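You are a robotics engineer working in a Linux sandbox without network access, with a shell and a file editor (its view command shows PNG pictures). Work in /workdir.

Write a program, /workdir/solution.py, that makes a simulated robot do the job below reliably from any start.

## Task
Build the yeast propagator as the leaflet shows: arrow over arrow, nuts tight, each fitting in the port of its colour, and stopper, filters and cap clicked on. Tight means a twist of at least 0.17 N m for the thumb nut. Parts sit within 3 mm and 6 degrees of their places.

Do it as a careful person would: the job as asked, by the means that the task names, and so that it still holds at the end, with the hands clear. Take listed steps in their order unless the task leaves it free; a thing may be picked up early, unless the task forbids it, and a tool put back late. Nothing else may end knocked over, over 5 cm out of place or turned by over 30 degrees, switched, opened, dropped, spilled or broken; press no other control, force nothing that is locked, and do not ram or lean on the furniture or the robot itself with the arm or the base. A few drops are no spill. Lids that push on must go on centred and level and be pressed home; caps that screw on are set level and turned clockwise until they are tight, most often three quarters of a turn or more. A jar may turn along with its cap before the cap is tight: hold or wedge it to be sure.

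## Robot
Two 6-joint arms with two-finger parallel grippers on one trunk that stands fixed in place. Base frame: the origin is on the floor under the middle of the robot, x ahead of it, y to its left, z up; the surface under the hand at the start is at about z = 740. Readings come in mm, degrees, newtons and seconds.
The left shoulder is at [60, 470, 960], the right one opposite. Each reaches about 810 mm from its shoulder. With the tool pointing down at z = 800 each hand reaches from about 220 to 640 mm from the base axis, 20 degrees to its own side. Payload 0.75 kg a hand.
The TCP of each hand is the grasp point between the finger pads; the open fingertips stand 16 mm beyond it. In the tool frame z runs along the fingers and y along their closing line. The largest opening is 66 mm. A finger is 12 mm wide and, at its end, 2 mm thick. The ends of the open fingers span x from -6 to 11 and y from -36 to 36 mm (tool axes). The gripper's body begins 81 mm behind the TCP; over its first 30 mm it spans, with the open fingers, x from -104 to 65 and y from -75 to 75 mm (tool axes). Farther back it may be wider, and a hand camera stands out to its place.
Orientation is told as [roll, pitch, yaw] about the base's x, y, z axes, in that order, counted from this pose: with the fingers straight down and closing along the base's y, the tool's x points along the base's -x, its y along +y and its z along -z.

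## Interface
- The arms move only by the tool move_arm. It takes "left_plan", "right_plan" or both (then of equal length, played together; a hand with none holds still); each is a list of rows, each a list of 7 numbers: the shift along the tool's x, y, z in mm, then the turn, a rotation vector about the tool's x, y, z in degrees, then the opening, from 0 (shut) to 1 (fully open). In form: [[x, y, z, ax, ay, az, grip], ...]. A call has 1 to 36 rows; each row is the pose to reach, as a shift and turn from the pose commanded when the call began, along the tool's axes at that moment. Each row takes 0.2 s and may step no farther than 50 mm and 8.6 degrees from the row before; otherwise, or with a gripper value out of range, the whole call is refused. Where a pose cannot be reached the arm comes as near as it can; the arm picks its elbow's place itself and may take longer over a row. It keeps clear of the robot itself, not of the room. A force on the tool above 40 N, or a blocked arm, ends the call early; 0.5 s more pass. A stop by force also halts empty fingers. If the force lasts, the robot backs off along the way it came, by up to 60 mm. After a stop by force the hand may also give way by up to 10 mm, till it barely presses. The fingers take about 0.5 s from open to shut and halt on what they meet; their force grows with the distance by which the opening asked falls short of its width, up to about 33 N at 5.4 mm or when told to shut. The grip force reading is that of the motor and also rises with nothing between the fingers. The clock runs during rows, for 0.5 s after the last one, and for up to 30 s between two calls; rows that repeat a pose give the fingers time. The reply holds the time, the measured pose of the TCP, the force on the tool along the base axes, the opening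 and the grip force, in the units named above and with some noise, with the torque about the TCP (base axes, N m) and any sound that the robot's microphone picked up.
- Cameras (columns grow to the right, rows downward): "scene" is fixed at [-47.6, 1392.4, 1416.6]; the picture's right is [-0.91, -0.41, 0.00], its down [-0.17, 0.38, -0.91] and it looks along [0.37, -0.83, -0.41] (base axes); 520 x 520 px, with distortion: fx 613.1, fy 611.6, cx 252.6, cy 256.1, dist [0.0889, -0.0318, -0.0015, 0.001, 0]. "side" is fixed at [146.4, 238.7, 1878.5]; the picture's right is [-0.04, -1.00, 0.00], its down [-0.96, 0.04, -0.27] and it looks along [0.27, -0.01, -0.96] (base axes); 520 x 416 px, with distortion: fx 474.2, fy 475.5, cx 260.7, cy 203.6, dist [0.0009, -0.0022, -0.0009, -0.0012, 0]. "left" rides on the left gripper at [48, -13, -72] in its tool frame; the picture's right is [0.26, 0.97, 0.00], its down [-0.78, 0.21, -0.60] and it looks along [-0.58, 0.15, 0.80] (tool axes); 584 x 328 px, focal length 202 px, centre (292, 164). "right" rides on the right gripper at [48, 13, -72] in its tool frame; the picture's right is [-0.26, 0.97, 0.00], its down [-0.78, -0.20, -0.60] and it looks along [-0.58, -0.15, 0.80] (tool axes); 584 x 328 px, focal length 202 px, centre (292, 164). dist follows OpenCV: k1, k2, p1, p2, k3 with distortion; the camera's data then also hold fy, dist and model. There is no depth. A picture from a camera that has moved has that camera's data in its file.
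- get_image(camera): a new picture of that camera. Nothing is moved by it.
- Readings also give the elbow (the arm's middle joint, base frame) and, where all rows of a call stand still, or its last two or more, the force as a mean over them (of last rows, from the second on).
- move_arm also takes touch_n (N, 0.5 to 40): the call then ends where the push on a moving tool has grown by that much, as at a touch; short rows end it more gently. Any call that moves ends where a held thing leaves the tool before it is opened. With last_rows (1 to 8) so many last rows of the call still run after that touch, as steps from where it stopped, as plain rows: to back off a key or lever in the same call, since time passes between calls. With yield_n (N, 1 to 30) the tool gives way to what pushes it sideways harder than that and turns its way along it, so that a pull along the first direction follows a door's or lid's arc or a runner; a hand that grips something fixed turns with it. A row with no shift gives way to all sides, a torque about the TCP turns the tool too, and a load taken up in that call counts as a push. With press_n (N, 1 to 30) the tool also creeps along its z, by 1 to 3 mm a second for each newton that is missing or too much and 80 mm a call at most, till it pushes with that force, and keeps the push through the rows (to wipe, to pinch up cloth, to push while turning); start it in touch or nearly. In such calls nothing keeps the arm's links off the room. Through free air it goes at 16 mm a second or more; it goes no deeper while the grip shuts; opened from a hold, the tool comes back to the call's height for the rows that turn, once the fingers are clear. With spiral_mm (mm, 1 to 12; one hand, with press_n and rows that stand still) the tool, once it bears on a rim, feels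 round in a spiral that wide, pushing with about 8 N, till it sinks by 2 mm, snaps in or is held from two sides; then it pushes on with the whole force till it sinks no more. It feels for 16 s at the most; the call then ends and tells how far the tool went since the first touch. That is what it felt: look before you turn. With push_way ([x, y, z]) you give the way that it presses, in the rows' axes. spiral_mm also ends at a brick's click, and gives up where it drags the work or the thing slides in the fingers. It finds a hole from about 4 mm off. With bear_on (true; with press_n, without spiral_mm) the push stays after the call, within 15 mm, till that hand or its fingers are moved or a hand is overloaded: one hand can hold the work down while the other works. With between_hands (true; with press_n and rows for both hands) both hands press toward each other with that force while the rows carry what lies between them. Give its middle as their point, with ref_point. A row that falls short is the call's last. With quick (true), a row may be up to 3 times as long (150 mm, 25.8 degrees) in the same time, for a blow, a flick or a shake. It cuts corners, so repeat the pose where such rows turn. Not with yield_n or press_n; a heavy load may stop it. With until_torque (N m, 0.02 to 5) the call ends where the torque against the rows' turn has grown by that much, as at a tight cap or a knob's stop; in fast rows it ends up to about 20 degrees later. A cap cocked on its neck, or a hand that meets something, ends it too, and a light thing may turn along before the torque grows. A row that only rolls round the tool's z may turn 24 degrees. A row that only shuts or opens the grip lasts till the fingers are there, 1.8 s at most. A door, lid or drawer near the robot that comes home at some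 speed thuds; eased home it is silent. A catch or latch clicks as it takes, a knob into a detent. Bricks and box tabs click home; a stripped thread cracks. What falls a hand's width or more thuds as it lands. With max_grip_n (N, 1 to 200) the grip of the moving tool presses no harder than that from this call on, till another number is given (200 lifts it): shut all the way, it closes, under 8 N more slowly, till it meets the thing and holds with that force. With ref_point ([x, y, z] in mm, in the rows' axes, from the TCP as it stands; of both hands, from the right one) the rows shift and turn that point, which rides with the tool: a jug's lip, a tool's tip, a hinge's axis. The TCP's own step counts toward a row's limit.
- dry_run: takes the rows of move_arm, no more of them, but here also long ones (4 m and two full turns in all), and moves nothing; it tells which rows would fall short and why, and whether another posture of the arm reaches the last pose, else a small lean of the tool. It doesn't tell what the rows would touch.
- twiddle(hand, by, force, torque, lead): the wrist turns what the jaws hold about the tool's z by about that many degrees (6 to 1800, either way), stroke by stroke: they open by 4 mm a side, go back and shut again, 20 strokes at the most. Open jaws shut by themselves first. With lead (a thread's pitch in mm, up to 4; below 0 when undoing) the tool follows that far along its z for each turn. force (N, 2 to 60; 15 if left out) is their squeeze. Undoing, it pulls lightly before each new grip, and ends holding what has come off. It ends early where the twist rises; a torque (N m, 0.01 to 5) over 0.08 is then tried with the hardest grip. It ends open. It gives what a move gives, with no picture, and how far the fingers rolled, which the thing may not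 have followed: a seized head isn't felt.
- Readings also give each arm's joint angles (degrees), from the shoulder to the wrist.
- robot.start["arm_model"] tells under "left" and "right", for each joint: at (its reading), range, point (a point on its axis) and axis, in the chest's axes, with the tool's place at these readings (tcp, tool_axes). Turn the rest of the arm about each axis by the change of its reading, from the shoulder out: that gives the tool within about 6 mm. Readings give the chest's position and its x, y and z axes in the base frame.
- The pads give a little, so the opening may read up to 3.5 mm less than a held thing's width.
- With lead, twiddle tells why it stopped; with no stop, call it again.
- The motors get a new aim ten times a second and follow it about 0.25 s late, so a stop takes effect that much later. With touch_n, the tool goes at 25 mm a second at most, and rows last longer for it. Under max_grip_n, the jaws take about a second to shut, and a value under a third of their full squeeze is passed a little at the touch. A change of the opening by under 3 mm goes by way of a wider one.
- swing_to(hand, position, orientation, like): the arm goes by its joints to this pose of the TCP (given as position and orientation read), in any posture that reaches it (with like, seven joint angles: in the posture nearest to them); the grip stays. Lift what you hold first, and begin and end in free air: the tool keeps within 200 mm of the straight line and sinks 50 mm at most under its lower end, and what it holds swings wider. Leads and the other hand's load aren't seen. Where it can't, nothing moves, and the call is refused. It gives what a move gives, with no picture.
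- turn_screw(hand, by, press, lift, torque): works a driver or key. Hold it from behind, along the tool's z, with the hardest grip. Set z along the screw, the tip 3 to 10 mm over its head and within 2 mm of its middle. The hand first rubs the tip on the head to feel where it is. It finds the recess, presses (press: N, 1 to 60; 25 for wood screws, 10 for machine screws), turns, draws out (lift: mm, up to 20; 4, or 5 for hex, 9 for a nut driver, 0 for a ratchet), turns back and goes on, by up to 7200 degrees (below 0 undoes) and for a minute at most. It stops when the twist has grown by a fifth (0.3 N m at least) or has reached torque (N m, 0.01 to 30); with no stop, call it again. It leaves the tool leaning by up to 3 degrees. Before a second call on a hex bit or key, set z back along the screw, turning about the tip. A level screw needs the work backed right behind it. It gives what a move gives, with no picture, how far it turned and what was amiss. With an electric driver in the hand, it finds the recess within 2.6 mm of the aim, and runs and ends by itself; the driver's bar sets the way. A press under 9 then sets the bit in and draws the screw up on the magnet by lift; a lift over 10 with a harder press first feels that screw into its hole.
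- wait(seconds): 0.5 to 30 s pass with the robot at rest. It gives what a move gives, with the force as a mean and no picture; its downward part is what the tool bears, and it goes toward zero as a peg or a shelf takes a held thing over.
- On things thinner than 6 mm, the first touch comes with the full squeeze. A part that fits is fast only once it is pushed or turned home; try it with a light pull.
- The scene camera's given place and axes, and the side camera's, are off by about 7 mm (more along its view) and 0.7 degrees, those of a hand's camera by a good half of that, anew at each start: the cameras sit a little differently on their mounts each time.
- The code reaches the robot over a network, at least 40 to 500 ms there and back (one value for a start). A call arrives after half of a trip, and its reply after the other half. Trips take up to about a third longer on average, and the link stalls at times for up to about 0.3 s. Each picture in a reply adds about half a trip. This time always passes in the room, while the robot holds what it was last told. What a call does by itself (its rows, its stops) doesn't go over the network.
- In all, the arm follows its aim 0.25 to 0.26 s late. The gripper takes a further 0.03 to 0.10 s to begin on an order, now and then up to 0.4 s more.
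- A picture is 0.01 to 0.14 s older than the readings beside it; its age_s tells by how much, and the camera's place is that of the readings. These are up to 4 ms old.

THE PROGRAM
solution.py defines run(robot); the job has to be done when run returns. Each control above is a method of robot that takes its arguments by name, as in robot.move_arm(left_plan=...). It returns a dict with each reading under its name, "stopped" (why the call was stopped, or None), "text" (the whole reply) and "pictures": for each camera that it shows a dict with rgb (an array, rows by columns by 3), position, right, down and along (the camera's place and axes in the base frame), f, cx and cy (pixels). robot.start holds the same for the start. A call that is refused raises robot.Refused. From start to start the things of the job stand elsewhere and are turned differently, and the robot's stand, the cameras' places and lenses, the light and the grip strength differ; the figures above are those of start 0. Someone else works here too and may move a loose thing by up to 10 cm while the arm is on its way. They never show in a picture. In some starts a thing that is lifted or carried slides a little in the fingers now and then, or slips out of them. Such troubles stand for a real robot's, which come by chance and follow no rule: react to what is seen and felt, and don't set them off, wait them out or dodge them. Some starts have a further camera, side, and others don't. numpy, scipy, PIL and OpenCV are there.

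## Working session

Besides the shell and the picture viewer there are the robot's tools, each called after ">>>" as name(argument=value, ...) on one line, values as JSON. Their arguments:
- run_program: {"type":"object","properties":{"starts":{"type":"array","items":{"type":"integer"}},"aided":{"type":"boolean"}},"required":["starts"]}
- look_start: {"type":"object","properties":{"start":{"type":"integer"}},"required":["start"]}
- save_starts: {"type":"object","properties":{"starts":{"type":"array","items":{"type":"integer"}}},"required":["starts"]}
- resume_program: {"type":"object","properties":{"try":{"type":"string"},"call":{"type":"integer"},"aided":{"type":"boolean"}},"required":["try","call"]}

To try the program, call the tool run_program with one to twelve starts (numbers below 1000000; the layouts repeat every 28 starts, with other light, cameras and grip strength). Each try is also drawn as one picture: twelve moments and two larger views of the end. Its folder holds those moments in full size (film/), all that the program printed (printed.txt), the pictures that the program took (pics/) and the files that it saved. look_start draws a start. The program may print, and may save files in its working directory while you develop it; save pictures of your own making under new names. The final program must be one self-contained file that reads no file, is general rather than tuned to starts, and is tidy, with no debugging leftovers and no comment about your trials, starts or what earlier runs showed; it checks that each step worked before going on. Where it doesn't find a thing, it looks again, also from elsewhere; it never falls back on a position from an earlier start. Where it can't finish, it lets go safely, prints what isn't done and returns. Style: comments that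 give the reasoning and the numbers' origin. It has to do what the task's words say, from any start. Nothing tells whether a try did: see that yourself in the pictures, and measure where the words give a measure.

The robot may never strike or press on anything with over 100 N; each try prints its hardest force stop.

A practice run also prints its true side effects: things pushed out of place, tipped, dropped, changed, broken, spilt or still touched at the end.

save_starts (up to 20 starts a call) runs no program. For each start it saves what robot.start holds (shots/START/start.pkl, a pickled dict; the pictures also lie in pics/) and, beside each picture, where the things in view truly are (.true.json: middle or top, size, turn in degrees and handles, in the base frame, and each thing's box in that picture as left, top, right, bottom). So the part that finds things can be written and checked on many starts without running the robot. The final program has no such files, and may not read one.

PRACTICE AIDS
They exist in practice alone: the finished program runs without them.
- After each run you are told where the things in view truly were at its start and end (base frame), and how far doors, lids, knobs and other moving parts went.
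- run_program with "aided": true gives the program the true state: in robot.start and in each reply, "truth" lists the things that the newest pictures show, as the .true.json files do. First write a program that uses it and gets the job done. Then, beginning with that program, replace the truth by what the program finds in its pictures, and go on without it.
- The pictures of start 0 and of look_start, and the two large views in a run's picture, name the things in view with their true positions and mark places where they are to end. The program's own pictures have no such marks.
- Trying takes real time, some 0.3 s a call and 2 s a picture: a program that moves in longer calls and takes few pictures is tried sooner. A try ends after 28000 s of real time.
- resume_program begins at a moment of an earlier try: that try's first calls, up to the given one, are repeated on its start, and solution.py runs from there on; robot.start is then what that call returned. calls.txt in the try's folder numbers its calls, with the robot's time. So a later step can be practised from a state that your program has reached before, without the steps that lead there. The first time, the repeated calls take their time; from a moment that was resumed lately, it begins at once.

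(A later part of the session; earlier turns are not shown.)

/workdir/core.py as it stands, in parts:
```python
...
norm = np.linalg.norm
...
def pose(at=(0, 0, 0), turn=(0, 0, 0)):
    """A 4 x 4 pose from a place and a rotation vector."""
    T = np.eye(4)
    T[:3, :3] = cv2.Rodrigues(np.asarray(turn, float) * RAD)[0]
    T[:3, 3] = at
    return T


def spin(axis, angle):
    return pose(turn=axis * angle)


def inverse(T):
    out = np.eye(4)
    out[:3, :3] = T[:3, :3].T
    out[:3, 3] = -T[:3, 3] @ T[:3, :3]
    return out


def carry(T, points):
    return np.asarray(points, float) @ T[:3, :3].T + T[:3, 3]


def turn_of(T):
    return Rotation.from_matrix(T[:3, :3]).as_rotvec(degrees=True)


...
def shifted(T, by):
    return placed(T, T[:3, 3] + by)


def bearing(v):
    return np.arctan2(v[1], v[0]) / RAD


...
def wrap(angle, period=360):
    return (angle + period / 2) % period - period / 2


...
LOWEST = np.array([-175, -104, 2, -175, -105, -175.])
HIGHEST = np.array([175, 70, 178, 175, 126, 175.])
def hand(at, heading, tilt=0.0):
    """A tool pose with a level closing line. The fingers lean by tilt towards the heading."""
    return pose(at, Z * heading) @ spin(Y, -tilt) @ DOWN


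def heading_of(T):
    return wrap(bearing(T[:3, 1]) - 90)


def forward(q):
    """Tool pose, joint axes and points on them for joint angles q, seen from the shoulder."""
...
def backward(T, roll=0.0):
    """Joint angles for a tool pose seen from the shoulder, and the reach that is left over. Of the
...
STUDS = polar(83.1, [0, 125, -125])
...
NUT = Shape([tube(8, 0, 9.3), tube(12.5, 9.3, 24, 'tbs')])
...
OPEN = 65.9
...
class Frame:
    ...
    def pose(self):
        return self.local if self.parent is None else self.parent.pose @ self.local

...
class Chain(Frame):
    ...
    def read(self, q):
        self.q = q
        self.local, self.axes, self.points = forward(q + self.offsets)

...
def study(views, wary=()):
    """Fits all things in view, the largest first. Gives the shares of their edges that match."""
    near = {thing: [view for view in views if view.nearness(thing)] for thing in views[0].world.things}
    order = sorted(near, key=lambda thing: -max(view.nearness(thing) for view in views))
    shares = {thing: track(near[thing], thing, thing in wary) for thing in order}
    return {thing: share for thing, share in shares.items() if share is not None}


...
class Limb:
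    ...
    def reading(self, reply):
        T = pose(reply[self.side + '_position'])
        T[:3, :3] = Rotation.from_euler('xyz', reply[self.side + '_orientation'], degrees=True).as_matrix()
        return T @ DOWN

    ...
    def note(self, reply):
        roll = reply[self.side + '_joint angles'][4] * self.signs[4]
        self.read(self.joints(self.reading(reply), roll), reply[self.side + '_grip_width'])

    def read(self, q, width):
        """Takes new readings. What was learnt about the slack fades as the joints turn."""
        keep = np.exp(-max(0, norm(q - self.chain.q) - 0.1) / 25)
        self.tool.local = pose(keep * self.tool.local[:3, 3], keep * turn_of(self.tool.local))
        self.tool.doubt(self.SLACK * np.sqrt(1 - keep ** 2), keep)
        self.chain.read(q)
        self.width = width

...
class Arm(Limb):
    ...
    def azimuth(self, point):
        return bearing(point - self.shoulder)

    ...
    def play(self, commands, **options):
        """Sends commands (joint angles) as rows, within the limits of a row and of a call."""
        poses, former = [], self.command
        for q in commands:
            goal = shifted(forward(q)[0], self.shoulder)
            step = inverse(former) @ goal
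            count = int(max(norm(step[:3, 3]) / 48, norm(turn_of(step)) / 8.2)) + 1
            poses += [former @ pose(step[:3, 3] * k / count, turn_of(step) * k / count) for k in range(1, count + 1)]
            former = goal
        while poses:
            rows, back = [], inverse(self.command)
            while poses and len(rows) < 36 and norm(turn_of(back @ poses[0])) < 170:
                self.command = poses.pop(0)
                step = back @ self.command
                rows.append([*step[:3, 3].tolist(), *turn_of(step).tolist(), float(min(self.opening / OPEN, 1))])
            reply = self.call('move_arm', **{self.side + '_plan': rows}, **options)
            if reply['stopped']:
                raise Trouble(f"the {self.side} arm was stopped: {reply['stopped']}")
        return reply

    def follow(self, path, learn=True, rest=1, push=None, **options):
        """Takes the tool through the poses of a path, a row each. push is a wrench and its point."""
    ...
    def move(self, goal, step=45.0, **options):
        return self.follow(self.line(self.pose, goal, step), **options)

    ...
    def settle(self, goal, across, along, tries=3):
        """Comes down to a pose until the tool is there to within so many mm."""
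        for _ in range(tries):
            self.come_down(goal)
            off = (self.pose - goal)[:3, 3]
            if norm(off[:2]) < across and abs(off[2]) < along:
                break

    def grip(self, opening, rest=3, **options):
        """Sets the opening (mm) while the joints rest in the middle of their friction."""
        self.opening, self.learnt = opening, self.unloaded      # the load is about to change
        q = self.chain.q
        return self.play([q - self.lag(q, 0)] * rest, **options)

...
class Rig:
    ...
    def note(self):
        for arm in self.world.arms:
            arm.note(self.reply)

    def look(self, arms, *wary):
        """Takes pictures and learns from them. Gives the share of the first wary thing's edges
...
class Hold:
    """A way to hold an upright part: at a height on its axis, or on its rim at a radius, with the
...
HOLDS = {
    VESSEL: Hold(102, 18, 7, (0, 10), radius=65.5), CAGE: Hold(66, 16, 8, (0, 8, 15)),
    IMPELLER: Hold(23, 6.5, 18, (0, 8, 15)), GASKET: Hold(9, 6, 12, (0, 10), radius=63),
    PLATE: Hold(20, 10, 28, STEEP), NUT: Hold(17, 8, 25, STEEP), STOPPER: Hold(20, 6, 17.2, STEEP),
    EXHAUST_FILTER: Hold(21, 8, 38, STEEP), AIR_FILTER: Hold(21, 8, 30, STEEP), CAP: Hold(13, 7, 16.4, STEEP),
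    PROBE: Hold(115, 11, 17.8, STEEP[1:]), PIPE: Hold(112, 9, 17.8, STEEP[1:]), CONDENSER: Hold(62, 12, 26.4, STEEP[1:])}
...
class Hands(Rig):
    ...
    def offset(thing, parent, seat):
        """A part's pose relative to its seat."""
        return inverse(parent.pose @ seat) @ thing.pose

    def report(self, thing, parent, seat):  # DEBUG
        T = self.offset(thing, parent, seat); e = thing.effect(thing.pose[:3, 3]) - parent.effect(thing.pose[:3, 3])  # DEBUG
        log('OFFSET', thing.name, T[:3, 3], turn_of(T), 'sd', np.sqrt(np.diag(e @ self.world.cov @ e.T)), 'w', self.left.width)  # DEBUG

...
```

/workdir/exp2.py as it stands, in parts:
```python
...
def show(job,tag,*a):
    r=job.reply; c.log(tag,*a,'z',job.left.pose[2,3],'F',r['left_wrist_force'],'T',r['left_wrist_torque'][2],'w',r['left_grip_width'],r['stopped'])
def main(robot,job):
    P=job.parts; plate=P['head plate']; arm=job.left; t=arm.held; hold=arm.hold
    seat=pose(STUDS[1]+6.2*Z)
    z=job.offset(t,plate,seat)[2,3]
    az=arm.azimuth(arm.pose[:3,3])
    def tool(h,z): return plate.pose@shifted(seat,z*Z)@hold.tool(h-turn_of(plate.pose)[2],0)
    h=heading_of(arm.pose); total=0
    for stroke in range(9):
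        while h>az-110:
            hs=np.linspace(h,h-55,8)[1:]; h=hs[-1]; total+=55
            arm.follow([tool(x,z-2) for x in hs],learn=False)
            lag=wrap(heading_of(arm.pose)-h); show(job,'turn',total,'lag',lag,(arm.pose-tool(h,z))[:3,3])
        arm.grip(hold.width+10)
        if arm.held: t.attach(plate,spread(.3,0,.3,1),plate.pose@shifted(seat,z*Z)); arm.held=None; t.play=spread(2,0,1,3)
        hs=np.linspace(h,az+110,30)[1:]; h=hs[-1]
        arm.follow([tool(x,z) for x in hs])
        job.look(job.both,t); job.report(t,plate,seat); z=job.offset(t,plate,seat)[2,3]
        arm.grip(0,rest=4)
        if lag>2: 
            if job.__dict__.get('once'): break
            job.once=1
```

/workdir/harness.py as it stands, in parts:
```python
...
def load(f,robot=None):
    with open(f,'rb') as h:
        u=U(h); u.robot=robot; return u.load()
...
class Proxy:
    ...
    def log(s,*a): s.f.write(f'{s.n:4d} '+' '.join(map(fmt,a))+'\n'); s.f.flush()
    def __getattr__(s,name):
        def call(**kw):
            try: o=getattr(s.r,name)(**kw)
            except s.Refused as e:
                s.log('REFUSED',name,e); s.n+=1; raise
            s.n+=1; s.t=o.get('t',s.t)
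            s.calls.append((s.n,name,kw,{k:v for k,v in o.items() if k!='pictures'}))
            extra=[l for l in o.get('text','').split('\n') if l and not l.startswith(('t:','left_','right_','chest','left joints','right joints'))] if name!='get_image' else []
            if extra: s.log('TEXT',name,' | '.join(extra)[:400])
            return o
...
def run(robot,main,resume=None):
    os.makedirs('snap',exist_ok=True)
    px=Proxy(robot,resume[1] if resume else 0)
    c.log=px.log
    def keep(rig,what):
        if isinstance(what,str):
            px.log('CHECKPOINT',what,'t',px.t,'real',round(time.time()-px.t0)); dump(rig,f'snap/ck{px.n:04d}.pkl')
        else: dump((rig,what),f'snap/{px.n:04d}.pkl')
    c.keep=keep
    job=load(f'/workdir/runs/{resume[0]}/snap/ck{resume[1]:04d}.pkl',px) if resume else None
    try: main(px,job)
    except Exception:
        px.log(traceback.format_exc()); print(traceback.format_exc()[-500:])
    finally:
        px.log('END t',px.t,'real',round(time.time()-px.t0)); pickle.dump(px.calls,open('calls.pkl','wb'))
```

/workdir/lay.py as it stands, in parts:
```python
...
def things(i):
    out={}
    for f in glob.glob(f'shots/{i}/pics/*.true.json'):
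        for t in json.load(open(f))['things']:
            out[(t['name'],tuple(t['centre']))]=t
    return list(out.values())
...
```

```bash
cd /workdir; cat > exp3.py <<'EOF'
from exp2 import *
import harness
def main(robot,job):
    job,(vs,wary)=harness.load('/workdir/runs/017_start0/snap/0325.pkl',robot)
    for v in vs: v.__dict__.pop('image',None)
    c.study(vs,wary); job.reply=robot.start; job.note()
    P=job.parts; plate=P['head plate']; arm=job.left; t=P['nut 2']; hold=HOLDS[NUT]
    arm.opening=0; q=arm.chain.q; arm.command=shifted(forward(q-arm.lag(q,0))[0],arm.shoulder)
    seat=pose(STUDS[1]+6.2*Z)
    z=job.offset(t,plate,seat)[2,3]
    def tool(h,z): return plate.pose@shifted(seat,z*Z)@hold.tool(h-turn_of(plate.pose)[2],0)
    h=heading_of(arm.pose); total=0; step=8
    for k in range(60):
        hs=np.linspace(h,h-step,3)[1:]; h=hs[-1]; total+=step
        arm.follow([tool(x,z-1) for x in hs],learn=False,rest=2)
        lag=wrap(heading_of(arm.pose)-h); show(job,'turn',total,'lag',lag,'standyaw',turn_of(job.stand.pose)[2])
        if lag>1: step=2
        if total>230: break
    job.look(job.both,t); job.report(t,plate,seat)
    arm.grip(hold.width+10); arm.move(shifted(arm.pose,30*Z))
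    job.look(job.both,t); job.report(t,plate,seat)
    c.keep(job,'tight')
EOF
cat > solution.py <<'EOF'
import sys; sys.path.insert(0,'/workdir')
import harness, exp3
def run(robot): harness.run(robot,exp3.main,('017_start0',326))
EOF
python - <<'EOF'
import re
s=open('harness.py').read()
s=s.replace("job=load(f'/workdir/runs/{resume[0]}/snap/ck{resume[1]:04d}.pkl',px) if resume else None","f=resume and f'/workdir/runs/{resume[0]}/snap/ck{resume[1]:04d}.pkl'\n    job=load(f,px) if resume and os.path.exists(f) else None")
s=s.replace("s.calls.append((s.n,name,kw,{k:v for k,v in o.items() if k!='pictures'}))","s.calls.append((s.n,name,kw,dict({k:v for k,v in o.items() if k!='pictures'},real=time.time()-s.t0,cpu=time.process_time())))")
open('harness.py','w').write(s)
EOF
```

```text
(no output)
```

>>> resume_program(try="017_start0", call=326)

```text
start 0: the program ran to its end; ended at 644 s after 35 calls; force stops 0; side effects: none; picture: runs/018_start0/film.png
truly, at the start (base frame, mm): propagator stand middle [506.0, 259.0, 821.0], turned -90.0 degrees; culture vessel middle [353.0, 445.0, 792.0], turned -90.0 degrees; baffle cage middle [323.0, 101.0, 782.0], turned -88.0 degrees; impeller middle [338.0, -29.0, 754.0], turned -86.0 degrees; impeller middle [332.0, -107.0, 754.0], turned -102.0 degrees; vessel gasket middle [344.0, 644.0, 746.0], turned -73.0 degrees; head plate middle [559.0, 513.0, 754.0], turned -85.0 degrees; acidity probe middle [573.0, 93.0, 820.0], turned -77.0 degrees; oxygen probe middle [584.0, 48.0, 820.0], turned -77.0 degrees; temperature probe middle [594.0, 3.0, 820.0], turned -77.0 degrees; air pipe middle [604.0, -42.0, 815.0], turned -77.0 degrees; sample pipe middle [615.0, -87.0, 815.0], turned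 -77.0 degrees; exhaust condenser middle [625.0, -131.0, 867.0], turned -77.0 degrees; thumb nut middle [422.0, 12.0, 752.0], turned 7.0 degrees; thumb nut middle [422.0, -76.0, 752.0], turned -9.0 degrees; thumb nut middle [501.0, -220.0, 752.0], turned 8.0 degrees
truly, at the end (base frame, mm): propagator stand middle [506.0, 259.0, 821.0], turned -90.0 degrees; culture vessel middle [507.0, 261.0, 826.0], turned -121.0 degrees; baffle cage middle [507.0, 261.0, 821.0], turned -92.0 degrees; impeller middle [507.0, 261.0, 805.0], turned -31.0 degrees; impeller middle [508.0, 261.0, 833.0], turned -40.0 degrees; head plate middle [507.0, 259.0, 897.0], turned -90.0 degrees; acidity probe middle [573.0, 93.0, 820.0], turned -77.0 degrees; oxygen probe middle [584.0, 48.0, 820.0], turned -77.0 degrees; temperature probe middle [594.0, 3.0, 820.0], turned -77.0 degrees; air pipe middle [604.0, -42.0, 815.0], turned -77.0 degrees; sample pipe middle [615.0, -87.0, 815.0], turned -77.0 degrees; exhaust condenser middle [625.0, -131.0, 867.0], turned -77.0 degrees; thumb nut middle [459.0, 327.0, 901.0], turned 103.0 degrees; thumb nut middle [422.0, -76.0, 752.0], turned -9.0 degrees; thumb nut middle [501.0, -220.0, 752.0], turned 8.0 degrees; air filter middle [473.0, 116.0, 756.0], turned -108.0 degrees
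```

```bash
cd /workdir; ./lg 018 | grep -v follow
```

```text
 327 turn 8 lag -0.0 standyaw 0.39 z 916.78 F [-10.4 4.6 3.6] T -0.01 w 23.6 None
 328 turn 16 lag 0.3 standyaw 0.39 z 916.75 F [-7.3 2.8 2.8] T 0.02 w 23.6 None
 329 turn 24 lag 0.2 standyaw 0.39 z 916.73 F [-7.7 2.9 4.4] T 0.06 w 23.6 None
 330 turn 32 lag 0.09 standyaw 0.39 z 916.61 F [-9.2 3.6 1.9] T 0.03 w 23.6 None
 331 turn 40 lag 0.39 standyaw 0.39 z 916.59 F [-9.2 4.0 2.3] T 0.03 w 23.6 None
 332 turn 48 lag 0.19 standyaw 0.39 z 916.59 F [-8.8 3.9 3.6] T 0.05 w 23.6 None
 333 turn 56 lag 0.28 standyaw 0.39 z 916.59 F [-8.4 3.2 3.9] T 0.07 w 23.6 None
 334 turn 64 lag 0.28 standyaw 0.39 z 916.68 F [-9.0 2.3 -0.1] T 0.04 w 23.6 None
 335 turn 72 lag 0.07 standyaw 0.39 z 916.69 F [-8.5 2.6 0.4] T 0.03 w 23.6 None
 336 turn 80 lag 0.36 standyaw 0.39 z 916.67 F [-2.7 1.8 -0.2] T 0.03 w 23.6 None
 337 turn 88 lag 0.36 standyaw 0.39 z 916.68 F [-2.1 0.4 0.1] T 0.07 w 23.6 None
 338 turn 96 lag 0.54 standyaw 0.39 z 916.57 F [-5.4 1.3 0.9] T 0.04 w 23.6 None
 339 turn 104 lag 0.34 standyaw 0.39 z 916.56 F [-3.9 0.6 0.7] T 0.08 w 23.6 None
 340 turn 112 lag 0.44 standyaw 0.39 z 916.47 F [-4.7 2.4 0.4] T 0.04 w 23.6 None
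 341 turn 120 lag 0.34 standyaw 0.39 z 916.46 F [-4.1 0.9 0.6] T 0.03 w 23.6 None
 342 turn 128 lag 0.74 standyaw 0.39 z 916.36 F [-3.1 0.0 1.4] T 0.08 w 23.6 None
 343 turn 136 lag 0.74 standyaw 0.39 z 916.36 F [-3.7 0.7 2.3] T 0.04 w 23.6 None
 344 turn 144 lag 0.65 standyaw 0.39 z 916.26 F [-4.3 1.3 1.8] T 0.04 w 23.6 None
 345 turn 152 lag 0.35 standyaw 0.39 z 916.36 F [-0.2 0.1 4.4] T 0.02 w 23.6 None
 346 turn 160 lag 0.66 standyaw 0.39 z 916.28 F [3.1 -0.7 6.8] T 0.04 w 23.6 None
 347 turn 168 lag 0.67 standyaw 0.39 z 916.28 F [0.8 -0.4 4.3] T 0.07 w 23.6 None
 348 turn 176 lag 0.68 standyaw 0.39 z 916.28 F [1.6 -0.2 -0.1] T 0.06 w 23.6 None
 349 turn 184 lag 0.19 standyaw 0.39 z 916.08 F [5.5 -1.5 0.3] T 0.02 w 23.6 None
 350 turn 192 lag 0.29 standyaw 0.39 z 916.09 F [5.1 -2.0 1.3] T 0.02 w 23.6 None
 351 turn 200 lag 0.4 standyaw 0.39 z 915.91 F [8.2 -2.8 -0.2] T 0.06 w 23.6 None
 352 turn 208 lag 0.6 standyaw 0.39 z 915.9 F [4.5 -1.3 -0.7] T 0.03 w 23.6 None
 353 turn 216 lag 0.5 standyaw 0.39 z 915.91 F [3.6 -1.0 0.2] T 0.01 w 23.6 None
 354 turn 224 lag 0.6 standyaw 0.39 z 916.19 F [4.0 -2.1 0.1] T 0.02 w 23.6 None
 355 turn 232 lag 0.5 standyaw 0.39 z 916.09 F [4.0 -0.4 -0.5] T 0.04 w 23.6 None
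 357 look lr nut 2:0.79 impeller 2:0.09 impeller 1:0.33
 357 OFFSET nut 2 [-0.44 0.61 -0.92] [-0.01 0. 0.] sd [0.26 0.27 0. 0.11 0.11 0.16] w 23.6
 361 look lr impeller 2:0.26 nut 2:0.86 impeller 1:0.3
 361 OFFSET nut 2 [-0.45 0.67 -0.98] [0.04 0.1 0.] sd [0.27 0.29 0. 0.12 0.12 0.17] w 34.7
 361 CHECKPOINT tight t 643.6 real 172
 361 END t 643.6 real 172
```

```bash
cd /workdir; cat lay.py | head -30; cat > t14.py <<'EOF'
import core as c, numpy as np, lay
from core import *
L=np.array([60,470,960.])
for s in range(28):
    try: th=lay.things(s)
    except Exception as e: print(s,e); continue
    st=[x for x in th if x['name']=='propagator stand'][0]
    T=pose((*st['centre'][:2],740),Z*(st['turn']+90 if 'turn' in st else st['yaw']+90))
    out=[]
    for p in carry(T,STUDS+166*Z):
        r=[]
        for tilt in (0,15,25,35,45):
            az=bearing(p-L); ok=[]
            for h in range(-170,171,5):
                q,sp=backward(shifted(hand(p,az+h,tilt)@pose(-8*Z),-L))
                ok.append(sp>12 and (q>LOWEST).all() and (q<HIGHEST).all())
            r.append(5*sum(ok))
        out.append((round(norm((p-L)[:2])),r))
    print(s,st['centre'][:2],round(turn_of(T)[2]),out)
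EOF
python t14.py
```

```text
import json,glob,pickle,numpy as np
def things(i):
    out={}
    for f in glob.glob(f'shots/{i}/pics/*.true.json'):
        for t in json.load(open(f))['things']:
            out[(t['name'],tuple(t['centre']))]=t
    return list(out.values())
if __name__=='__main__':
  for i in range(28):
    T=things(i); d=pickle.load(open(f'shots/{i}/start.pkl','rb'))
    s=f"{i:2d} {'side' if 'side' in d['pictures'] else '    '} "
    for n in ['propagator stand','culture vessel','baffle cage','vessel gasket','head plate','acidity probe','exhaust condenser','impeller','thumb nut']:
        s+=n.split()[-1][:4]+':'+' '.join(f"({t['centre'][0]:.0f},{t['centre'][1]:.0f},{t['yaw']:.0f})" for t in T if t['name']==n)+' '
    print(s, 'z',T[0]['foot_top_z'][0], set(t['name'] for t in T)-set(t['name'] for t in things(0)))
  for i in range(28):
    d=pickle.load(open(f'shots/{i}/start.pkl','rb'))
    p=d['pictures']
    print(i,d['left_position'],d['right_position'],p['scene']['position'],p['scene']['rgb'].shape,p['scene']['f'],p['left']['f'],p['right']['f'],p['left']['rgb'].shape,'dist' in p['left'], p['side']['position'] if 'side' in p else None)
0 [506.0, 259.0] 0 [(570, [np.int64(345), np.int64(185), np.int64(185), np.int64(185), np.int64(175)]), (423, [np.int64(345), np.int64(345), np.int64(345), np.int64(345), np.int64(345)]), (486, [np.int64(345), np.int64(345), np.int64(345), np.int64(275), np.int64(255)])]
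1 [532.0, 326.0] 4 [(572, [np.int64(345), np.int64(185), np.int64(175), np.int64(175), np.int64(175)]), (427, [np.int64(345), np.int64(345), np.int64(345), np.int64(345), np.int64(335)]), (480, [np.int64(345), np.int64(345), np.int64(345), np.int64(295), np.int64(265)])]
2 [524.0, 157.0] 2 [(629, [np.int64(0), np.int64(15), np.int64(105), np.int64(125), np.int64(135)]), (482, [np.int64(345), np.int64(345), np.int64(345), np.int64(285), np.int64(255)]), (567, [np.int64(345), np.int64(195), np.int64(185), np.int64(185), np.int64(185)])]
3 [526.0, 255.0] 0 [(590, [np.int64(0), np.int64(145), np.int64(155), np.int64(165), np.int64(165)]), (443, [np.int64(345), np.int64(345), np.int64(345), np.int64(345), np.int64(305)]), (505, [np.int64(345), np.int64(345), np.int64(285), np.int64(255), np.int64(235)])]
4 [490.0, 250.0] 0 [(558, [np.int64(345), np.int64(215), np.int64(195), np.int64(195), np.int64(185)]), (411, [np.int64(345), np.int64(345), np.int64(345), np.int64(345), np.int64(345)]), (479, [np.int64(345), np.int64(345), np.int64(345), np.int64(295), np.int64(265)])]
5 [527.0, 230.0] 4 [(598, [np.int64(0), np.int64(125), np.int64(145), np.int64(155), np.int64(155)]), (450, [np.int64(345), np.int64(345), np.int64(345), np.int64(345), np.int64(295)]), (526, [np.int64(345), np.int64(315), np.int64(245), np.int64(225), np.int64(215)])]
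6 [537.0, 240.0] 1 [(605, [np.int64(0), np.int64(105), np.int64(135), np.int64(145), np.int64(155)]), (458, [np.int64(345), np.int64(345), np.int64(345), np.int64(345), np.int64(285)]), (524, [np.int64(345), np.int64(325), np.int64(245), np.int64(225), np.int64(215)])]
7 [490.0, 150.0] 0 [(605, [np.int64(0), np.int64(105), np.int64(135), np.int64(145), np.int64(155)]), (458, [np.int64(345), np.int64(345), np.int64(345), np.int64(345), np.int64(295)]), (545, [np.int64(345), np.int64(245), np.int64(215), np.int64(205), np.int64(195)])]
8 [522.0, 145.0] -2 [(636, [np.int64(0), np.int64(0), np.int64(95), np.int64(115), np.int64(125)]), (489, [np.int64(345), np.int64(345), np.int64(345), np.int64(275), np.int64(255)]), (568, [np.int64(345), np.int64(195), np.int64(185), np.int64(185), np.int64(175)])]
9 [490.0, 150.0] 0 [(605, [np.int64(0), np.int64(105), np.int64(135), np.int64(145), np.int64(155)]), (458, [np.int64(345), np.int64(345), np.int64(345), np.int64(345), np.int64(295)]), (545, [np.int64(345), np.int64(245), np.int64(215), np.int64(205), np.int64(195)])]
10 [490.0, 150.0] 0 [(605, [np.int64(0), np.int64(105), np.int64(135), np.int64(145), np.int64(155)]), (458, [np.int64(345), np.int64(345), np.int64(345), np.int64(345), np.int64(295)]), (545, [np.int64(345), np.int64(245), np.int64(215), np.int64(205), np.int64(195)])]
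11 [535.0, 251.0] 1 [(599, [np.int64(0), np.int64(125), np.int64(145), np.int64(155), np.int64(155)]), (452, [np.int64(345), np.int64(345), np.int64(345), np.int64(345), np.int64(295)]), (516, [np.int64(345), np.int64(345), np.int64(265), np.int64(235), np.int64(225)])]
12 [531.0, 241.0] 8 [(594, [np.int64(0), np.int64(135), np.int64(155), np.int64(155), np.int64(155)]), (447, [np.int64(345), np.int64(345), np.int64(345), np.int64(345), np.int64(305)]), (529, [np.int64(345), np.int64(295), np.int64(245), np.int64(225), np.int64(215)])]
13 [490.0, 150.0] 0 [(605, [np.int64(0), np.int64(105), np.int64(135), np.int64(145), np.int64(155)]), (458, [np.int64(345), np.int64(345), np.int64(345), np.int64(345), np.int64(295)]), (545, [np.int64(345), np.int64(245), np.int64(215), np.int64(205), np.int64(195)])]
14 [521.0, 253.0] 0 [(586, [np.int64(0), np.int64(155), np.int64(165), np.int64(165), np.int64(165)]), (439, [np.int64(345), np.int64(345), np.int64(345), np.int64(345), np.int64(315)]), (502, [np.int64(345), np.int64(345), np.int64(295), np.int64(255), np.int64(235)])]
15 [462.0, 257.0] -1 [(530, [np.int64(345), np.int64(295), np.int64(235), np.int64(225), np.int64(215)]), (384, [np.int64(345), np.int64(345), np.int64(345), np.int64(345), np.int64(345)]), (451, [np.int64(345), np.int64(345), np.int64(345), np.int64(345), np.int64(295)])]
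16 [482.0, 256.0] 1 [(548, [np.int64(345), np.int64(235), np.int64(215), np.int64(205), np.int64(195)]), (401, [np.int64(345), np.int64(345), np.int64(345), np.int64(345), np.int64(345)]), (470, [np.int64(345), np.int64(345), np.int64(345), np.int64(315), np.int64(275)])]
17 [490.0, 250.0] 0 [(558, [np.int64(345), np.int64(215), np.int64(195), np.int64(195), np.int64(185)]), (411, [np.int64(345), np.int64(345), np.int64(345), np.int64(345), np.int64(345)]), (479, [np.int64(345), np.int64(345), np.int64(345), np.int64(295), np.int64(265)])]
18 [500.0, 254.0] 0 [(566, [np.int64(345), np.int64(195), np.int64(185), np.int64(185), np.int64(185)]), (419, [np.int64(345), np.int64(345), np.int64(345), np.int64(345), np.int64(345)]), (484, [np.int64(345), np.int64(345), np.int64(345), np.int64(285), np.int64(255)])]
19 [490.0, 150.0] 0 [(605, [np.int64(0), np.int64(105), np.int64(135), np.int64(145), np.int64(155)]), (458, [np.int64(345), np.int64(345), np.int64(345), np.int64(345), np.int64(295)]), (545, [np.int64(345), np.int64(245), np.int64(215), np.int64(205), np.int64(195)])]
20 [490.0, 250.0] 0 [(558, [np.int64(345), np.int64(215), np.int64(195), np.int64(195), np.int64(185)]), (411, [np.int64(345), np.int64(345), np.int64(345), np.int64(345), np.int64(345)]), (479, [np.int64(345), np.int64(345), np.int64(345), np.int64(295), np.int64(265)])]
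21 [515.0, 253.0] 1 [(580, [np.int64(0), np.int64(165), np.int64(165), np.int64(175), np.int64(175)]), (433, [np.int64(345), np.int64(345), np.int64(345), np.int64(345), np.int64(325)]), (499, [np.int64(345), np.int64(345), np.int64(305), np.int64(255), np.int64(245)])]
22 [526.0, 336.0] 1 [(565, [np.int64(345), np.int64(195), np.int64(185), np.int64(185), np.int64(185)]), (422, [np.int64(345), np.int64(345), np.int64(345), np.int64(345), np.int64(345)]), (466, [np.int64(345), np.int64(345), np.int64(345), np.int64(335), np.int64(285)])]
23 [530.0, 243.0] -6 [(601, [np.int64(0), np.int64(115), np.int64(145), np.int64(155), np.int64(155)]), (457, [np.int64(345), np.int64(345), np.int64(345), np.int64(345), np.int64(295)]), (507, [np.int64(345), np.int64(345), np.int64(285), np.int64(245), np.int64(235)])]
24 [526.0, 242.0] -1 [(595, [np.int64(0), np.int64(135), np.int64(145), np.int64(155), np.int64(155)]), (449, [np.int64(345), np.int64(345), np.int64(345), np.int64(345), np.int64(295)]), (511, [np.int64(345), np.int64(345), np.int64(275), np.int64(245), np.int64(225)])]
25 [490.0, 150.0] 0 [(605, [np.int64(0), np.int64(105), np.int64(135), np.int64(145), np.int64(155)]), (458, [np.int64(345), np.int64(345), np.int64(345), np.int64(345), np.int64(295)]), (545, [np.int64(345), np.int64(245), np.int64(215), np.int64(205), np.int64(195)])]
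26 [530.0, 141.0] 8 [(637, [np.int64(0), np.int64(0), np.int64(95), np.int64(115), np.int64(125)]), (493, [np.int64(345), np.int64(345), np.int64(335), np.int64(265), np.int64(245)]), (591, [np.int64(0), np.int64(145), np.int64(155), np.int64(165), np.int64(165)])]
27 [490.0, 150.0] 0 [(605, [np.int64(0), np.int64(105), np.int64(135), np.int64(145), np.int64(155)]), (458, [np.int64(345), np.int64(345), np.int64(345), np.int64(345), np.int64(295)]), (545, [np.int64(345), np.int64(245), np.int64(215), np.int64(205), np.int64(195)])]
```

```bash
cd /workdir; cat > exp3.py <<'EOF'
from exp2 import *
import harness
def main(robot,job):
    P=job.parts; plate=P['head plate']; arm=job.left; t=P['nut 2']; hold=Hold(15,9,25,(0,)); hold.point[0]=0.5
    seat=pose(STUDS[1]+6.2*Z); z=-1
    def tool(h,z): return plate.pose@shifted(seat,z*Z)@hold.tool(h-turn_of(plate.pose)[2],0)
    az=arm.azimuth(arm.pose[:3,3]); h=az+155
    arm.follow([tool(x,25) for x in np.linspace(heading_of(arm.pose),h,40)])
    arm.settle(tool(h,z),.7,1)
    total=0
    def roll(by,n=1,**o):
        rows=[[0,0,0,0,0,by*(k+1)/n,arm.opening/OPEN] for k in range(n)]
        arm.command=arm.command@spin(Z,by)
        r=arm.call('move_arm',left_plan=rows+rows[-1:],**o)
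        return turn_of(inverse(arm.command)@arm.reading(r))[2]
    for opening,n in ((23,12),(21.5,8),(0,12)):
        arm.grip(hold.width+8,rest=2); arm.grip(opening,rest=4); c.log('GRIP',opening,job.reply['left_grasp_force'],arm.width)
        step=10; cnt=0
        while cnt<n and total<300:
            lag=roll(step); total+=step; show(job,'turn',total,'lag',lag,'G',job.reply['left_grasp_force'])
            if lag<-.7: step=3
            if step==3: cnt+=1
    job.look(job.both,t); job.report(t,plate,seat)
    arm.grip(hold.width+10); arm.move(shifted(arm.pose,30*Z))
    job.look(job.both,t); job.report(t,plate,seat)
    c.keep(job,'tight')
EOF
cat > solution.py <<'EOF'
import sys; sys.path.insert(0,'/workdir')
import harness, exp3
def run(robot): harness.run(robot,exp3.main,('018_start0',361))
EOF
```

```text
(no output)
```

>>> resume_program(try="018_start0", call=361)

```text
start 0: the program ran to its end; ended at 665 s after 7 calls; force stops 0; side effects: none; picture: runs/019_start0/film.png
truly, at the start (base frame, mm): propagator stand middle [506.0, 259.0, 821.0], turned -90.0 degrees; culture vessel middle [353.0, 445.0, 792.0], turned -90.0 degrees; baffle cage middle [323.0, 101.0, 782.0], turned -88.0 degrees; impeller middle [338.0, -29.0, 754.0], turned -86.0 degrees; impeller middle [332.0, -107.0, 754.0], turned -102.0 degrees; vessel gasket middle [344.0, 644.0, 746.0], turned -73.0 degrees; head plate middle [559.0, 513.0, 754.0], turned -85.0 degrees; acidity probe middle [573.0, 93.0, 820.0], turned -77.0 degrees; oxygen probe middle [584.0, 48.0, 820.0], turned -77.0 degrees; temperature probe middle [594.0, 3.0, 820.0], turned -77.0 degrees; air pipe middle [604.0, -42.0, 815.0], turned -77.0 degrees; sample pipe middle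 [615.0, -87.0, 815.0], turned -77.0 degrees; exhaust condenser middle [625.0, -131.0, 867.0], turned -77.0 degrees; thumb nut middle [422.0, 12.0, 752.0], turned 7.0 degrees; thumb nut middle [422.0, -76.0, 752.0], turned -9.0 degrees; thumb nut middle [501.0, -220.0, 752.0], turned 8.0 degrees
truly, at the end (base frame, mm): propagator stand middle [506.0, 259.0, 821.0], turned -90.0 degrees; culture vessel middle [506.0, 261.0, 826.0], turned -121.0 degrees; baffle cage middle [507.0, 261.0, 821.0], turned -92.0 degrees; impeller middle [507.0, 261.0, 805.0], turned -31.0 degrees; impeller middle [508.0, 261.0, 833.0], turned -40.0 degrees; head plate middle [507.0, 259.0, 897.0], turned -90.0 degrees; acidity probe middle [573.0, 93.0, 820.0], turned -77.0 degrees; oxygen probe middle [584.0, 48.0, 820.0], turned -77.0 degrees; temperature probe middle [594.0, 3.0, 820.0], turned -77.0 degrees; air pipe middle [604.0, -42.0, 815.0], turned -77.0 degrees; sample pipe middle [615.0, -87.0, 815.0], turned -77.0 degrees; exhaust condenser middle [625.0, -131.0, 867.0], turned -77.0 degrees; thumb nut middle [459.0, 327.0, 901.0], turned 102.0 degrees; thumb nut middle [422.0, -76.0, 752.0], turned -9.0 degrees; thumb nut middle [501.0, -220.0, 752.0], turned 8.0 degrees; air filter middle [473.0, 116.0, 756.0], turned -108.0 degrees
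m.width)
                                   ~~~~~~~~^^^^^^^^^^^^^^^^
  File "/workdir/core.py", line 1073, in grip
    return self.play([q - self.lag(q, 0)] * rest, **options)
           ~~~~~~~~~^^^^^^^^^^^^^^^^^^^^^^^^^^^^^^^^^^^^^^^^
  File "/workdir/core.py", line 1009, in play
    raise Trouble(f"the {self.side} arm was stopped: {reply['stopped']}")
core.Trouble: the left arm was stopped: stopped in row 4 (left hand): the held thing left the tool; the commanded pose is now the measured one
```

```bash
cd /workdir; ./lg 019 | sed 's/ None//'
```

```text
 363 follow left [463.51 332.74 937.07] off [0.06 -0.88 4.14] F [2.3 -1.2 2.0]
 364 follow left [463.49 332.7 911.07] off [-2.45 0.37 -1.6] F [0.8 -1.2 2.8]
 365 follow left [463.49 332.7 911.07] off [-0.55 0.52 -1.6] F [-0.5 -0.5 2.1]
 366 follow left [463.49 332.7 911.07] off [0.03 0.12 1.01] F [0.9 0.1 2.1]
 368 TEXT move_arm stopped in row 4 (left hand): the held thing left the tool; the commanded pose is now the measured one
 368 Traceback (most recent call last):
 File "/workdir/harness.py", line 59, in run
 try: main(px,job)
 ~~~~^^^^^^^^
 File "/workdir/exp3.py", line 17, in main
 arm.grip(hold.width+8,rest=2); arm.grip(opening,rest=4); c.log('GRIP',opening,job.reply['left_grasp_force'],arm.width)
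 ~~~~~~~~^^^^^^^^^^^^^^^^
 File "/workdir/core.py", line 1073, in grip
 return self.play([q - self.lag(q, 0)] * rest, **options)
 ~~~~~~~~~^^^^^^^^^^^^^^^^^^^^^^^^^^^^^^^^^^^^^^^^
 File "/workdir/core.py", line 1009, in play
 raise Trouble(f"the {self.side} arm was stopped: {reply['stopped']}")
core.Trouble: the left arm was stopped: stopped in row 4 (left hand): the held thing left the tool; the commanded pose is now the measured one

 368 END t 664.7 real 13
```

```bash
cd /workdir; python - <<'EOF'
import pickle
C=pickle.load(open('runs/019_start0/calls.pkl','rb'))
for n,name,kw,o in C[-2:]: print(n,name,[r[-1] for r in kw['left_plan']],o['t'],o['left_grip_width'],o['left_grasp_force'],o['left_position'])
EOF
python - <<'EOF'
s=open('/workdir/exp3.py').read()
s=s.replace("for opening,n in ((23,12),(21.5,8),(0,12)):","for opening,n in ((10,10),(18,8),(200,12)):")
s=s.replace("arm.grip(opening,rest=4)","arm.grip(0,rest=4,max_grip_n=opening)")
open('/workdir/exp3.py','w').write(s)
EOF
```

```text
367 move_arm [0.5007587253414264, 0.5007587253414264] 662.5 33.4 0.1 [459.5, 329.1, 910.8]
368 move_arm [0.3490136570561456, 0.3490136570561456, 0.3490136570561456, 0.3490136570561456] 664.7 24.0 2.1 [459.7, 329.6, 911.1]
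```

>>> resume_program(try="018_start0", call=361)

```text
start 0: the program ran to its end; ended at 718 s after 56 calls; force stops 0; side effects: none; picture: runs/020_start0/film.png
truly, at the start (base frame, mm): propagator stand middle [506.0, 259.0, 821.0], turned -90.0 degrees; culture vessel middle [353.0, 445.0, 792.0], turned -90.0 degrees; baffle cage middle [323.0, 101.0, 782.0], turned -88.0 degrees; impeller middle [338.0, -29.0, 754.0], turned -86.0 degrees; impeller middle [332.0, -107.0, 754.0], turned -102.0 degrees; vessel gasket middle [344.0, 644.0, 746.0], turned -73.0 degrees; head plate middle [559.0, 513.0, 754.0], turned -85.0 degrees; acidity probe middle [573.0, 93.0, 820.0], turned -77.0 degrees; oxygen probe middle [584.0, 48.0, 820.0], turned -77.0 degrees; temperature probe middle [594.0, 3.0, 820.0], turned -77.0 degrees; air pipe middle [604.0, -42.0, 815.0], turned -77.0 degrees; sample pipe middle [615.0, -87.0, 815.0], turned -77.0 degrees; exhaust condenser middle [625.0, -131.0, 867.0], turned -77.0 degrees; thumb nut middle [422.0, 12.0, 752.0], turned 7.0 degrees; thumb nut middle [422.0, -76.0, 752.0], turned -9.0 degrees; thumb nut middle [501.0, -220.0, 752.0], turned 8.0 degrees
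truly, at the end (base frame, mm): propagator stand middle [506.0, 259.0, 821.0], turned -90.0 degrees; culture vessel middle [506.0, 261.0, 827.0], turned -121.0 degrees; baffle cage middle [507.0, 261.0, 822.0], turned -92.0 degrees; impeller middle [507.0, 261.0, 805.0], turned -31.0 degrees; impeller middle [508.0, 261.0, 833.0], turned -39.0 degrees; head plate middle [506.0, 260.0, 900.0], turned -89.0 degrees; acidity probe middle [573.0, 93.0, 820.0], turned -77.0 degrees; oxygen probe middle [584.0, 48.0, 820.0], turned -77.0 degrees; temperature probe middle [594.0, 3.0, 820.0], turned -77.0 degrees; air pipe middle [604.0, -42.0, 815.0], turned -77.0 degrees; sample pipe middle [615.0, -87.0, 815.0], turned -77.0 degrees; exhaust condenser middle [625.0, -131.0, 867.0], turned -77.0 degrees; thumb nut middle [458.0, 327.0, 901.0], turned -96.0 degrees; thumb nut middle [422.0, -76.0, 752.0], turned -9.0 degrees; thumb nut middle [501.0, -220.0, 752.0], turned 8.0 degrees; air filter middle [473.0, 116.0, 756.0], turned -108.0 degrees
```

```bash
cd /workdir; ./lg 020 | sed 's/ None//'
```

```text
 363 follow left [463.51 332.74 937.07] off [0.06 -0.88 4.14] F [2.3 -1.2 2.0]
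 364 follow left [463.49 332.7 911.07] off [-2.55 0.28 -1.59] F [0.8 -1.1 2.8]
 365 follow left [463.49 332.7 911.07] off [-0.56 0. -1.51] F [0.4 -0.8 2.8]
 366 follow left [463.49 332.7 911.07] off [-0.15 -0.18 -0.59] F [0.4 0.6 0.4]
 368 GRIP 10 8.9 23.8
 369 turn 10 lag -0.34 G 9.5 z 910.93 F [0.4 0.2 1.3] T 0.04 w 23.8
 370 turn 20 lag -0.35 G 9.5 z 910.93 F [0.2 1.1 -1.0] T 0.04 w 23.8
 371 turn 30 lag -0.66 G 8.9 z 910.93 F [2.5 0.7 0.1] T 0.08 w 23.8
 372 turn 40 lag -0.37 G 9.0 z 911.03 F [0.3 0.9 -0.7] T 0.07 w 23.8
 373 turn 50 lag -0.58 G 9.6 z 911.13 F [1.6 0.4 -1.3] T 0.09 w 23.8
 374 turn 60 lag -0.29 G 9.3 z 911.14 F [0.2 0.3 -2.9] T 0.06 w 23.8
 375 turn 70 lag -0.59 G 8.5 z 911.14 F [5.3 -1.4 -0.2] T 0.07 w 23.8
 376 turn 80 lag -0.79 G 8.9 z 911.05 F [5.2 -0.8 0.0] T 0.09 w 23.8
 377 turn 83 lag -0.69 G 9.3 z 910.95 F [4.7 -0.9 0.4] T 0.11 w 23.8
 378 turn 86 lag -0.78 G 8.9 z 910.95 F [5.3 -1.3 -0.1] T 0.1 w 23.8
 379 turn 89 lag -0.68 G 8.9 z 910.95 F [5.3 -1.6 0.2] T 0.12 w 23.8
 380 turn 92 lag -0.68 G 9.0 z 910.95 F [4.7 -0.7 0.1] T 0.12 w 23.8
 381 turn 95 lag -0.68 G 8.1 z 910.96 F [5.3 -2.5 -0.2] T 0.11 w 23.8
 382 turn 98 lag -0.68 G 8.8 z 910.97 F [2.0 -0.2 -0.4] T 0.07 w 23.8
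 383 turn 101 lag -1.08 G 8.6 z 911.05 F [2.5 -0.7 -0.4] T 0.09 w 23.8
 384 turn 104 lag -1.07 G 8.7 z 911.07 F [5.6 -1.5 -0.2] T 0.12 w 23.8
 385 turn 107 lag -0.47 G 9.0 z 911.07 F [1.0 0.3 0.4] T 0.06 w 23.8
 387 GRIP 18 15.4 23.2
 388 turn 117 lag -0.64 G 15.4 z 911.38 F [4.6 -1.5 -0.5] T 0.13 w 23.2
 389 turn 127 lag -0.63 G 15.0 z 911.39 F [2.9 -0.6 -0.6] T 0.13 w 23.2
 390 turn 137 lag -0.82 G 15.6 z 911.38 F [3.1 -1.9 -0.4] T 0.15 w 23.2
 391 turn 140 lag -0.62 G 15.2 z 911.38 F [1.7 -1.3 0.1] T 0.11 w 23.2
 392 turn 143 lag -0.52 G 15.5 z 911.28 F [3.1 -1.4 0.0] T 0.09 w 23.2
 393 turn 146 lag -0.62 G 16.0 z 911.28 F [2.7 -0.4 0.2] T 0.17 w 23.2
 394 turn 149 lag -0.72 G 17.3 z 911.28 F [1.9 -0.6 0.2] T 0.1 w 23.2
 395 turn 152 lag -0.71 G 16.3 z 911.28 F [4.4 -2.7 -0.3] T 0.13 w 23.2
 396 turn 155 lag -0.51 G 16.4 z 911.29 F [2.8 -2.1 0.2] T 0.13 w 23.2
 397 turn 158 lag -0.72 G 16.3 z 911.29 F [3.8 -1.7 0.9] T 0.11 w 23.2
 399 GRIP 200 33.4 22.9
 400 turn 168 lag -0.74 G 33.0 z 911.58 F [3.5 -1.8 0.2] T 0.12 w 22.9
 401 turn 171 lag -0.74 G 32.7 z 911.57 F [1.3 -1.7 -0.9] T 0.13 w 22.9
 402 turn 174 lag -0.65 G 33.2 z 911.58 F [2.2 -0.7 0.5] T 0.1 w 22.9
 403 turn 177 lag -0.85 G 32.6 z 911.58 F [3.6 -2.2 0.3] T 0.16 w 22.9
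 404 turn 180 lag -0.85 G 32.7 z 911.59 F [3.5 -1.9 -0.9] T 0.11 w 22.9
 405 turn 183 lag -0.55 G 33.1 z 911.58 F [1.7 -1.3 0.2] T 0.1 w 22.9
 406 turn 186 lag -0.85 G 32.9 z 911.58 F [1.3 -0.7 -0.1] T 0.18 w 22.9
 407 turn 189 lag -0.75 G 32.7 z 911.58 F [1.1 -0.5 0.5] T 0.11 w 22.9
 408 turn 192 lag -0.76 G 32.9 z 911.58 F [2.1 -0.6 -0.3] T 0.12 w 22.9
 409 turn 195 lag -0.66 G 33.0 z 911.58 F [1.6 -0.7 -0.8] T 0.13 w 22.9
 410 turn 198 lag -0.86 G 33.4 z 911.58 F [4.4 -2.4 0.5] T 0.14 w 22.9
 411 turn 201 lag -0.67 G 33.3 z 911.58 F [1.8 -1.7 0.2] T 0.1 w 22.9
 413 moved head plate 0.39 0.83 [-0.61 0.67 3.32] [-2.05 -1.47 0.53]
 413 moved nut 2 0.63 0.81 [0.7 -0.79 -0.45] [-0.16 2.4 -0.1]
 413 moved nut 2 0.81 0.81 [1.16 -1.03 -0.63] [-1.13 0.4 -0.05]
 413 look lr nut 2:0.81 impeller 2:0.17 impeller 1:0.4
 413 OFFSET nut 2 [0.69 -0.39 -1.6] [-1.06 0.5 0.01] sd [0.46 0.64 0.04 0.3 0.23 0.26] w 22.9
 415 follow left [461.8 333.65 941.55] off [1.76 -0.04 3.08] F [0.2 -0.4 -3.5]
 417 look lr nut 2:0.76 impeller 2:0.12
 417 OFFSET nut 2 [0.78 -0.3 -1.46] [-0.86 0. 0.01] sd [0.38 0.45 0.03 0.21 0.18 0.22] w 34.8
 417 CHECKPOINT tight t 717.4 real 97
 417 END t 717.4 real 97
```

```bash
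cd /workdir; ls runs/014_start0/snap runs/015_start0/snap runs/016_start0/snap | tr '\n' ' '; grep -h "look" runs/014_start0/log.txt runs/015_start0/log.txt runs/016_start0/log.txt | cut -c1-110 | sed -n 1,70p
```

```text
runs/014_start0/snap: 0044.pkl 0046.pkl 0051.pkl 0055.pkl 0058.pkl 0061.pkl 0065.pkl 0069.pkl 0072.pkl 0074.pkl 0078.pkl 0082.pkl 0085.pkl 0088.pkl 0092.pkl 0096.pkl 0099.pkl 0101.pkl 0109.pkl 0113.pkl 0116.pkl 0119.pkl 0123.pkl 0127.pkl ck0069.pkl ck0096.pkl ck0127.pkl  runs/015_start0/snap: 0130.pkl 0132.pkl 0138.pkl 0142.pkl 0145.pkl 0148.pkl 0152.pkl 0156.pkl 0159.pkl 0161.pkl 0165.pkl 0169.pkl 0172.pkl 0175.pkl 0179.pkl 0183.pkl 0186.pkl 0188.pkl 0192.pkl 0196.pkl 0199.pkl 0202.pkl 0206.pkl 0210.pkl ck0156.pkl ck0183.pkl ck0210.pkl  runs/016_start0/snap: 0213.pkl 0215.pkl 0221.pkl 0225.pkl 0228.pkl 0231.pkl 0238.pkl ck0238.pkl   44 look l vessel:0.85
  46 look l vessel:0.74
  51 look l vessel:0.75
  55 look lr vessel:0.72
  58 look lr vessel:0.69
  61 look lr vessel:0.68
  65 look lr vessel:0.50
  69 look lr vessel:0.66
  72 look l baffle cage:0.90
  74 look l baffle cage:0.93
  78 look l baffle cage:0.92
  82 look lr baffle cage:0.77
  85 look lr baffle cage:0.75
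  88 look lr baffle cage:0.77
  92 look lr baffle cage:0.82
  96 look lr baffle cage:0.81
  99 look l impeller 1:0.88
 101 look l impeller 1:0.90
 109 look l impeller 1:0.84
 113 look lr impeller 1:0.72
 116 look lr impeller 1:0.74
 119 look lr impeller 1:0.70
 123 look lr impeller 1:0.66
 127 look lr impeller 1:0.81
 130 look l impeller 2:0.81
 132 look l impeller 2:0.76
 138 look l impeller 2:0.69
 142 look lr impeller 2:0.51
 145 look lr impeller 2:0.45
 148 look lr impeller 2:0.49
 152 look lr impeller 2:0.41
 156 look lr impeller 2:0.63 impeller 1:0.33
 159 look l gasket:0.96
 161 look l gasket:0.98
 165 look l gasket:1.00
 169 look lr gasket:0.87
 172 look lr gasket:0.86
 175 look lr gasket:0.88
 179 look lr gasket:0.89
 183 look lr gasket:0.88
 186 look l head plate:0.98
 188 look l head plate:0.94
 192 look l head plate:0.94
 196 look lr head plate:0.80 impeller 2:0.17 impeller 1:0.26
 199 look lr head plate:0.83 impeller 2:0.25 impeller 1:0.40
 202 look lr head plate:0.82 impeller 2:0.23 impeller 1:0.34
 206 look lr head plate:0.83 impeller 1:0.36
 210 look lr head plate:0.84 impeller 1:0.24
 213 look l nut 2:0.93
 215 look l nut 2:0.96
 221 look l nut 2:0.91
 225 look lr nut 2:0.78 impeller 1:0.25
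 228 look lr nut 2:0.87 impeller 1:0.23
 231 look lr nut 2:0.88 impeller 1:0.24
 238 look lr nut 2:0.89 impeller 1:0.28
```

```bash
cd /workdir; python show.py 014 101,109,116,115 crop="impeller 1" dots=2 size=330; cp v/a.png v/b.png; python show.py 015 132,138,145,144 crop="impeller 2" dots=2 size=330; python - <<'EOF'
import cv2,numpy as np
cv2.imwrite('/workdir/v/a.png',np.vstack([cv2.imread('/workdir/v/b.png'),cv2.imread('/workdir/v/a.png')]))
EOF
```

```text
(no output)
```

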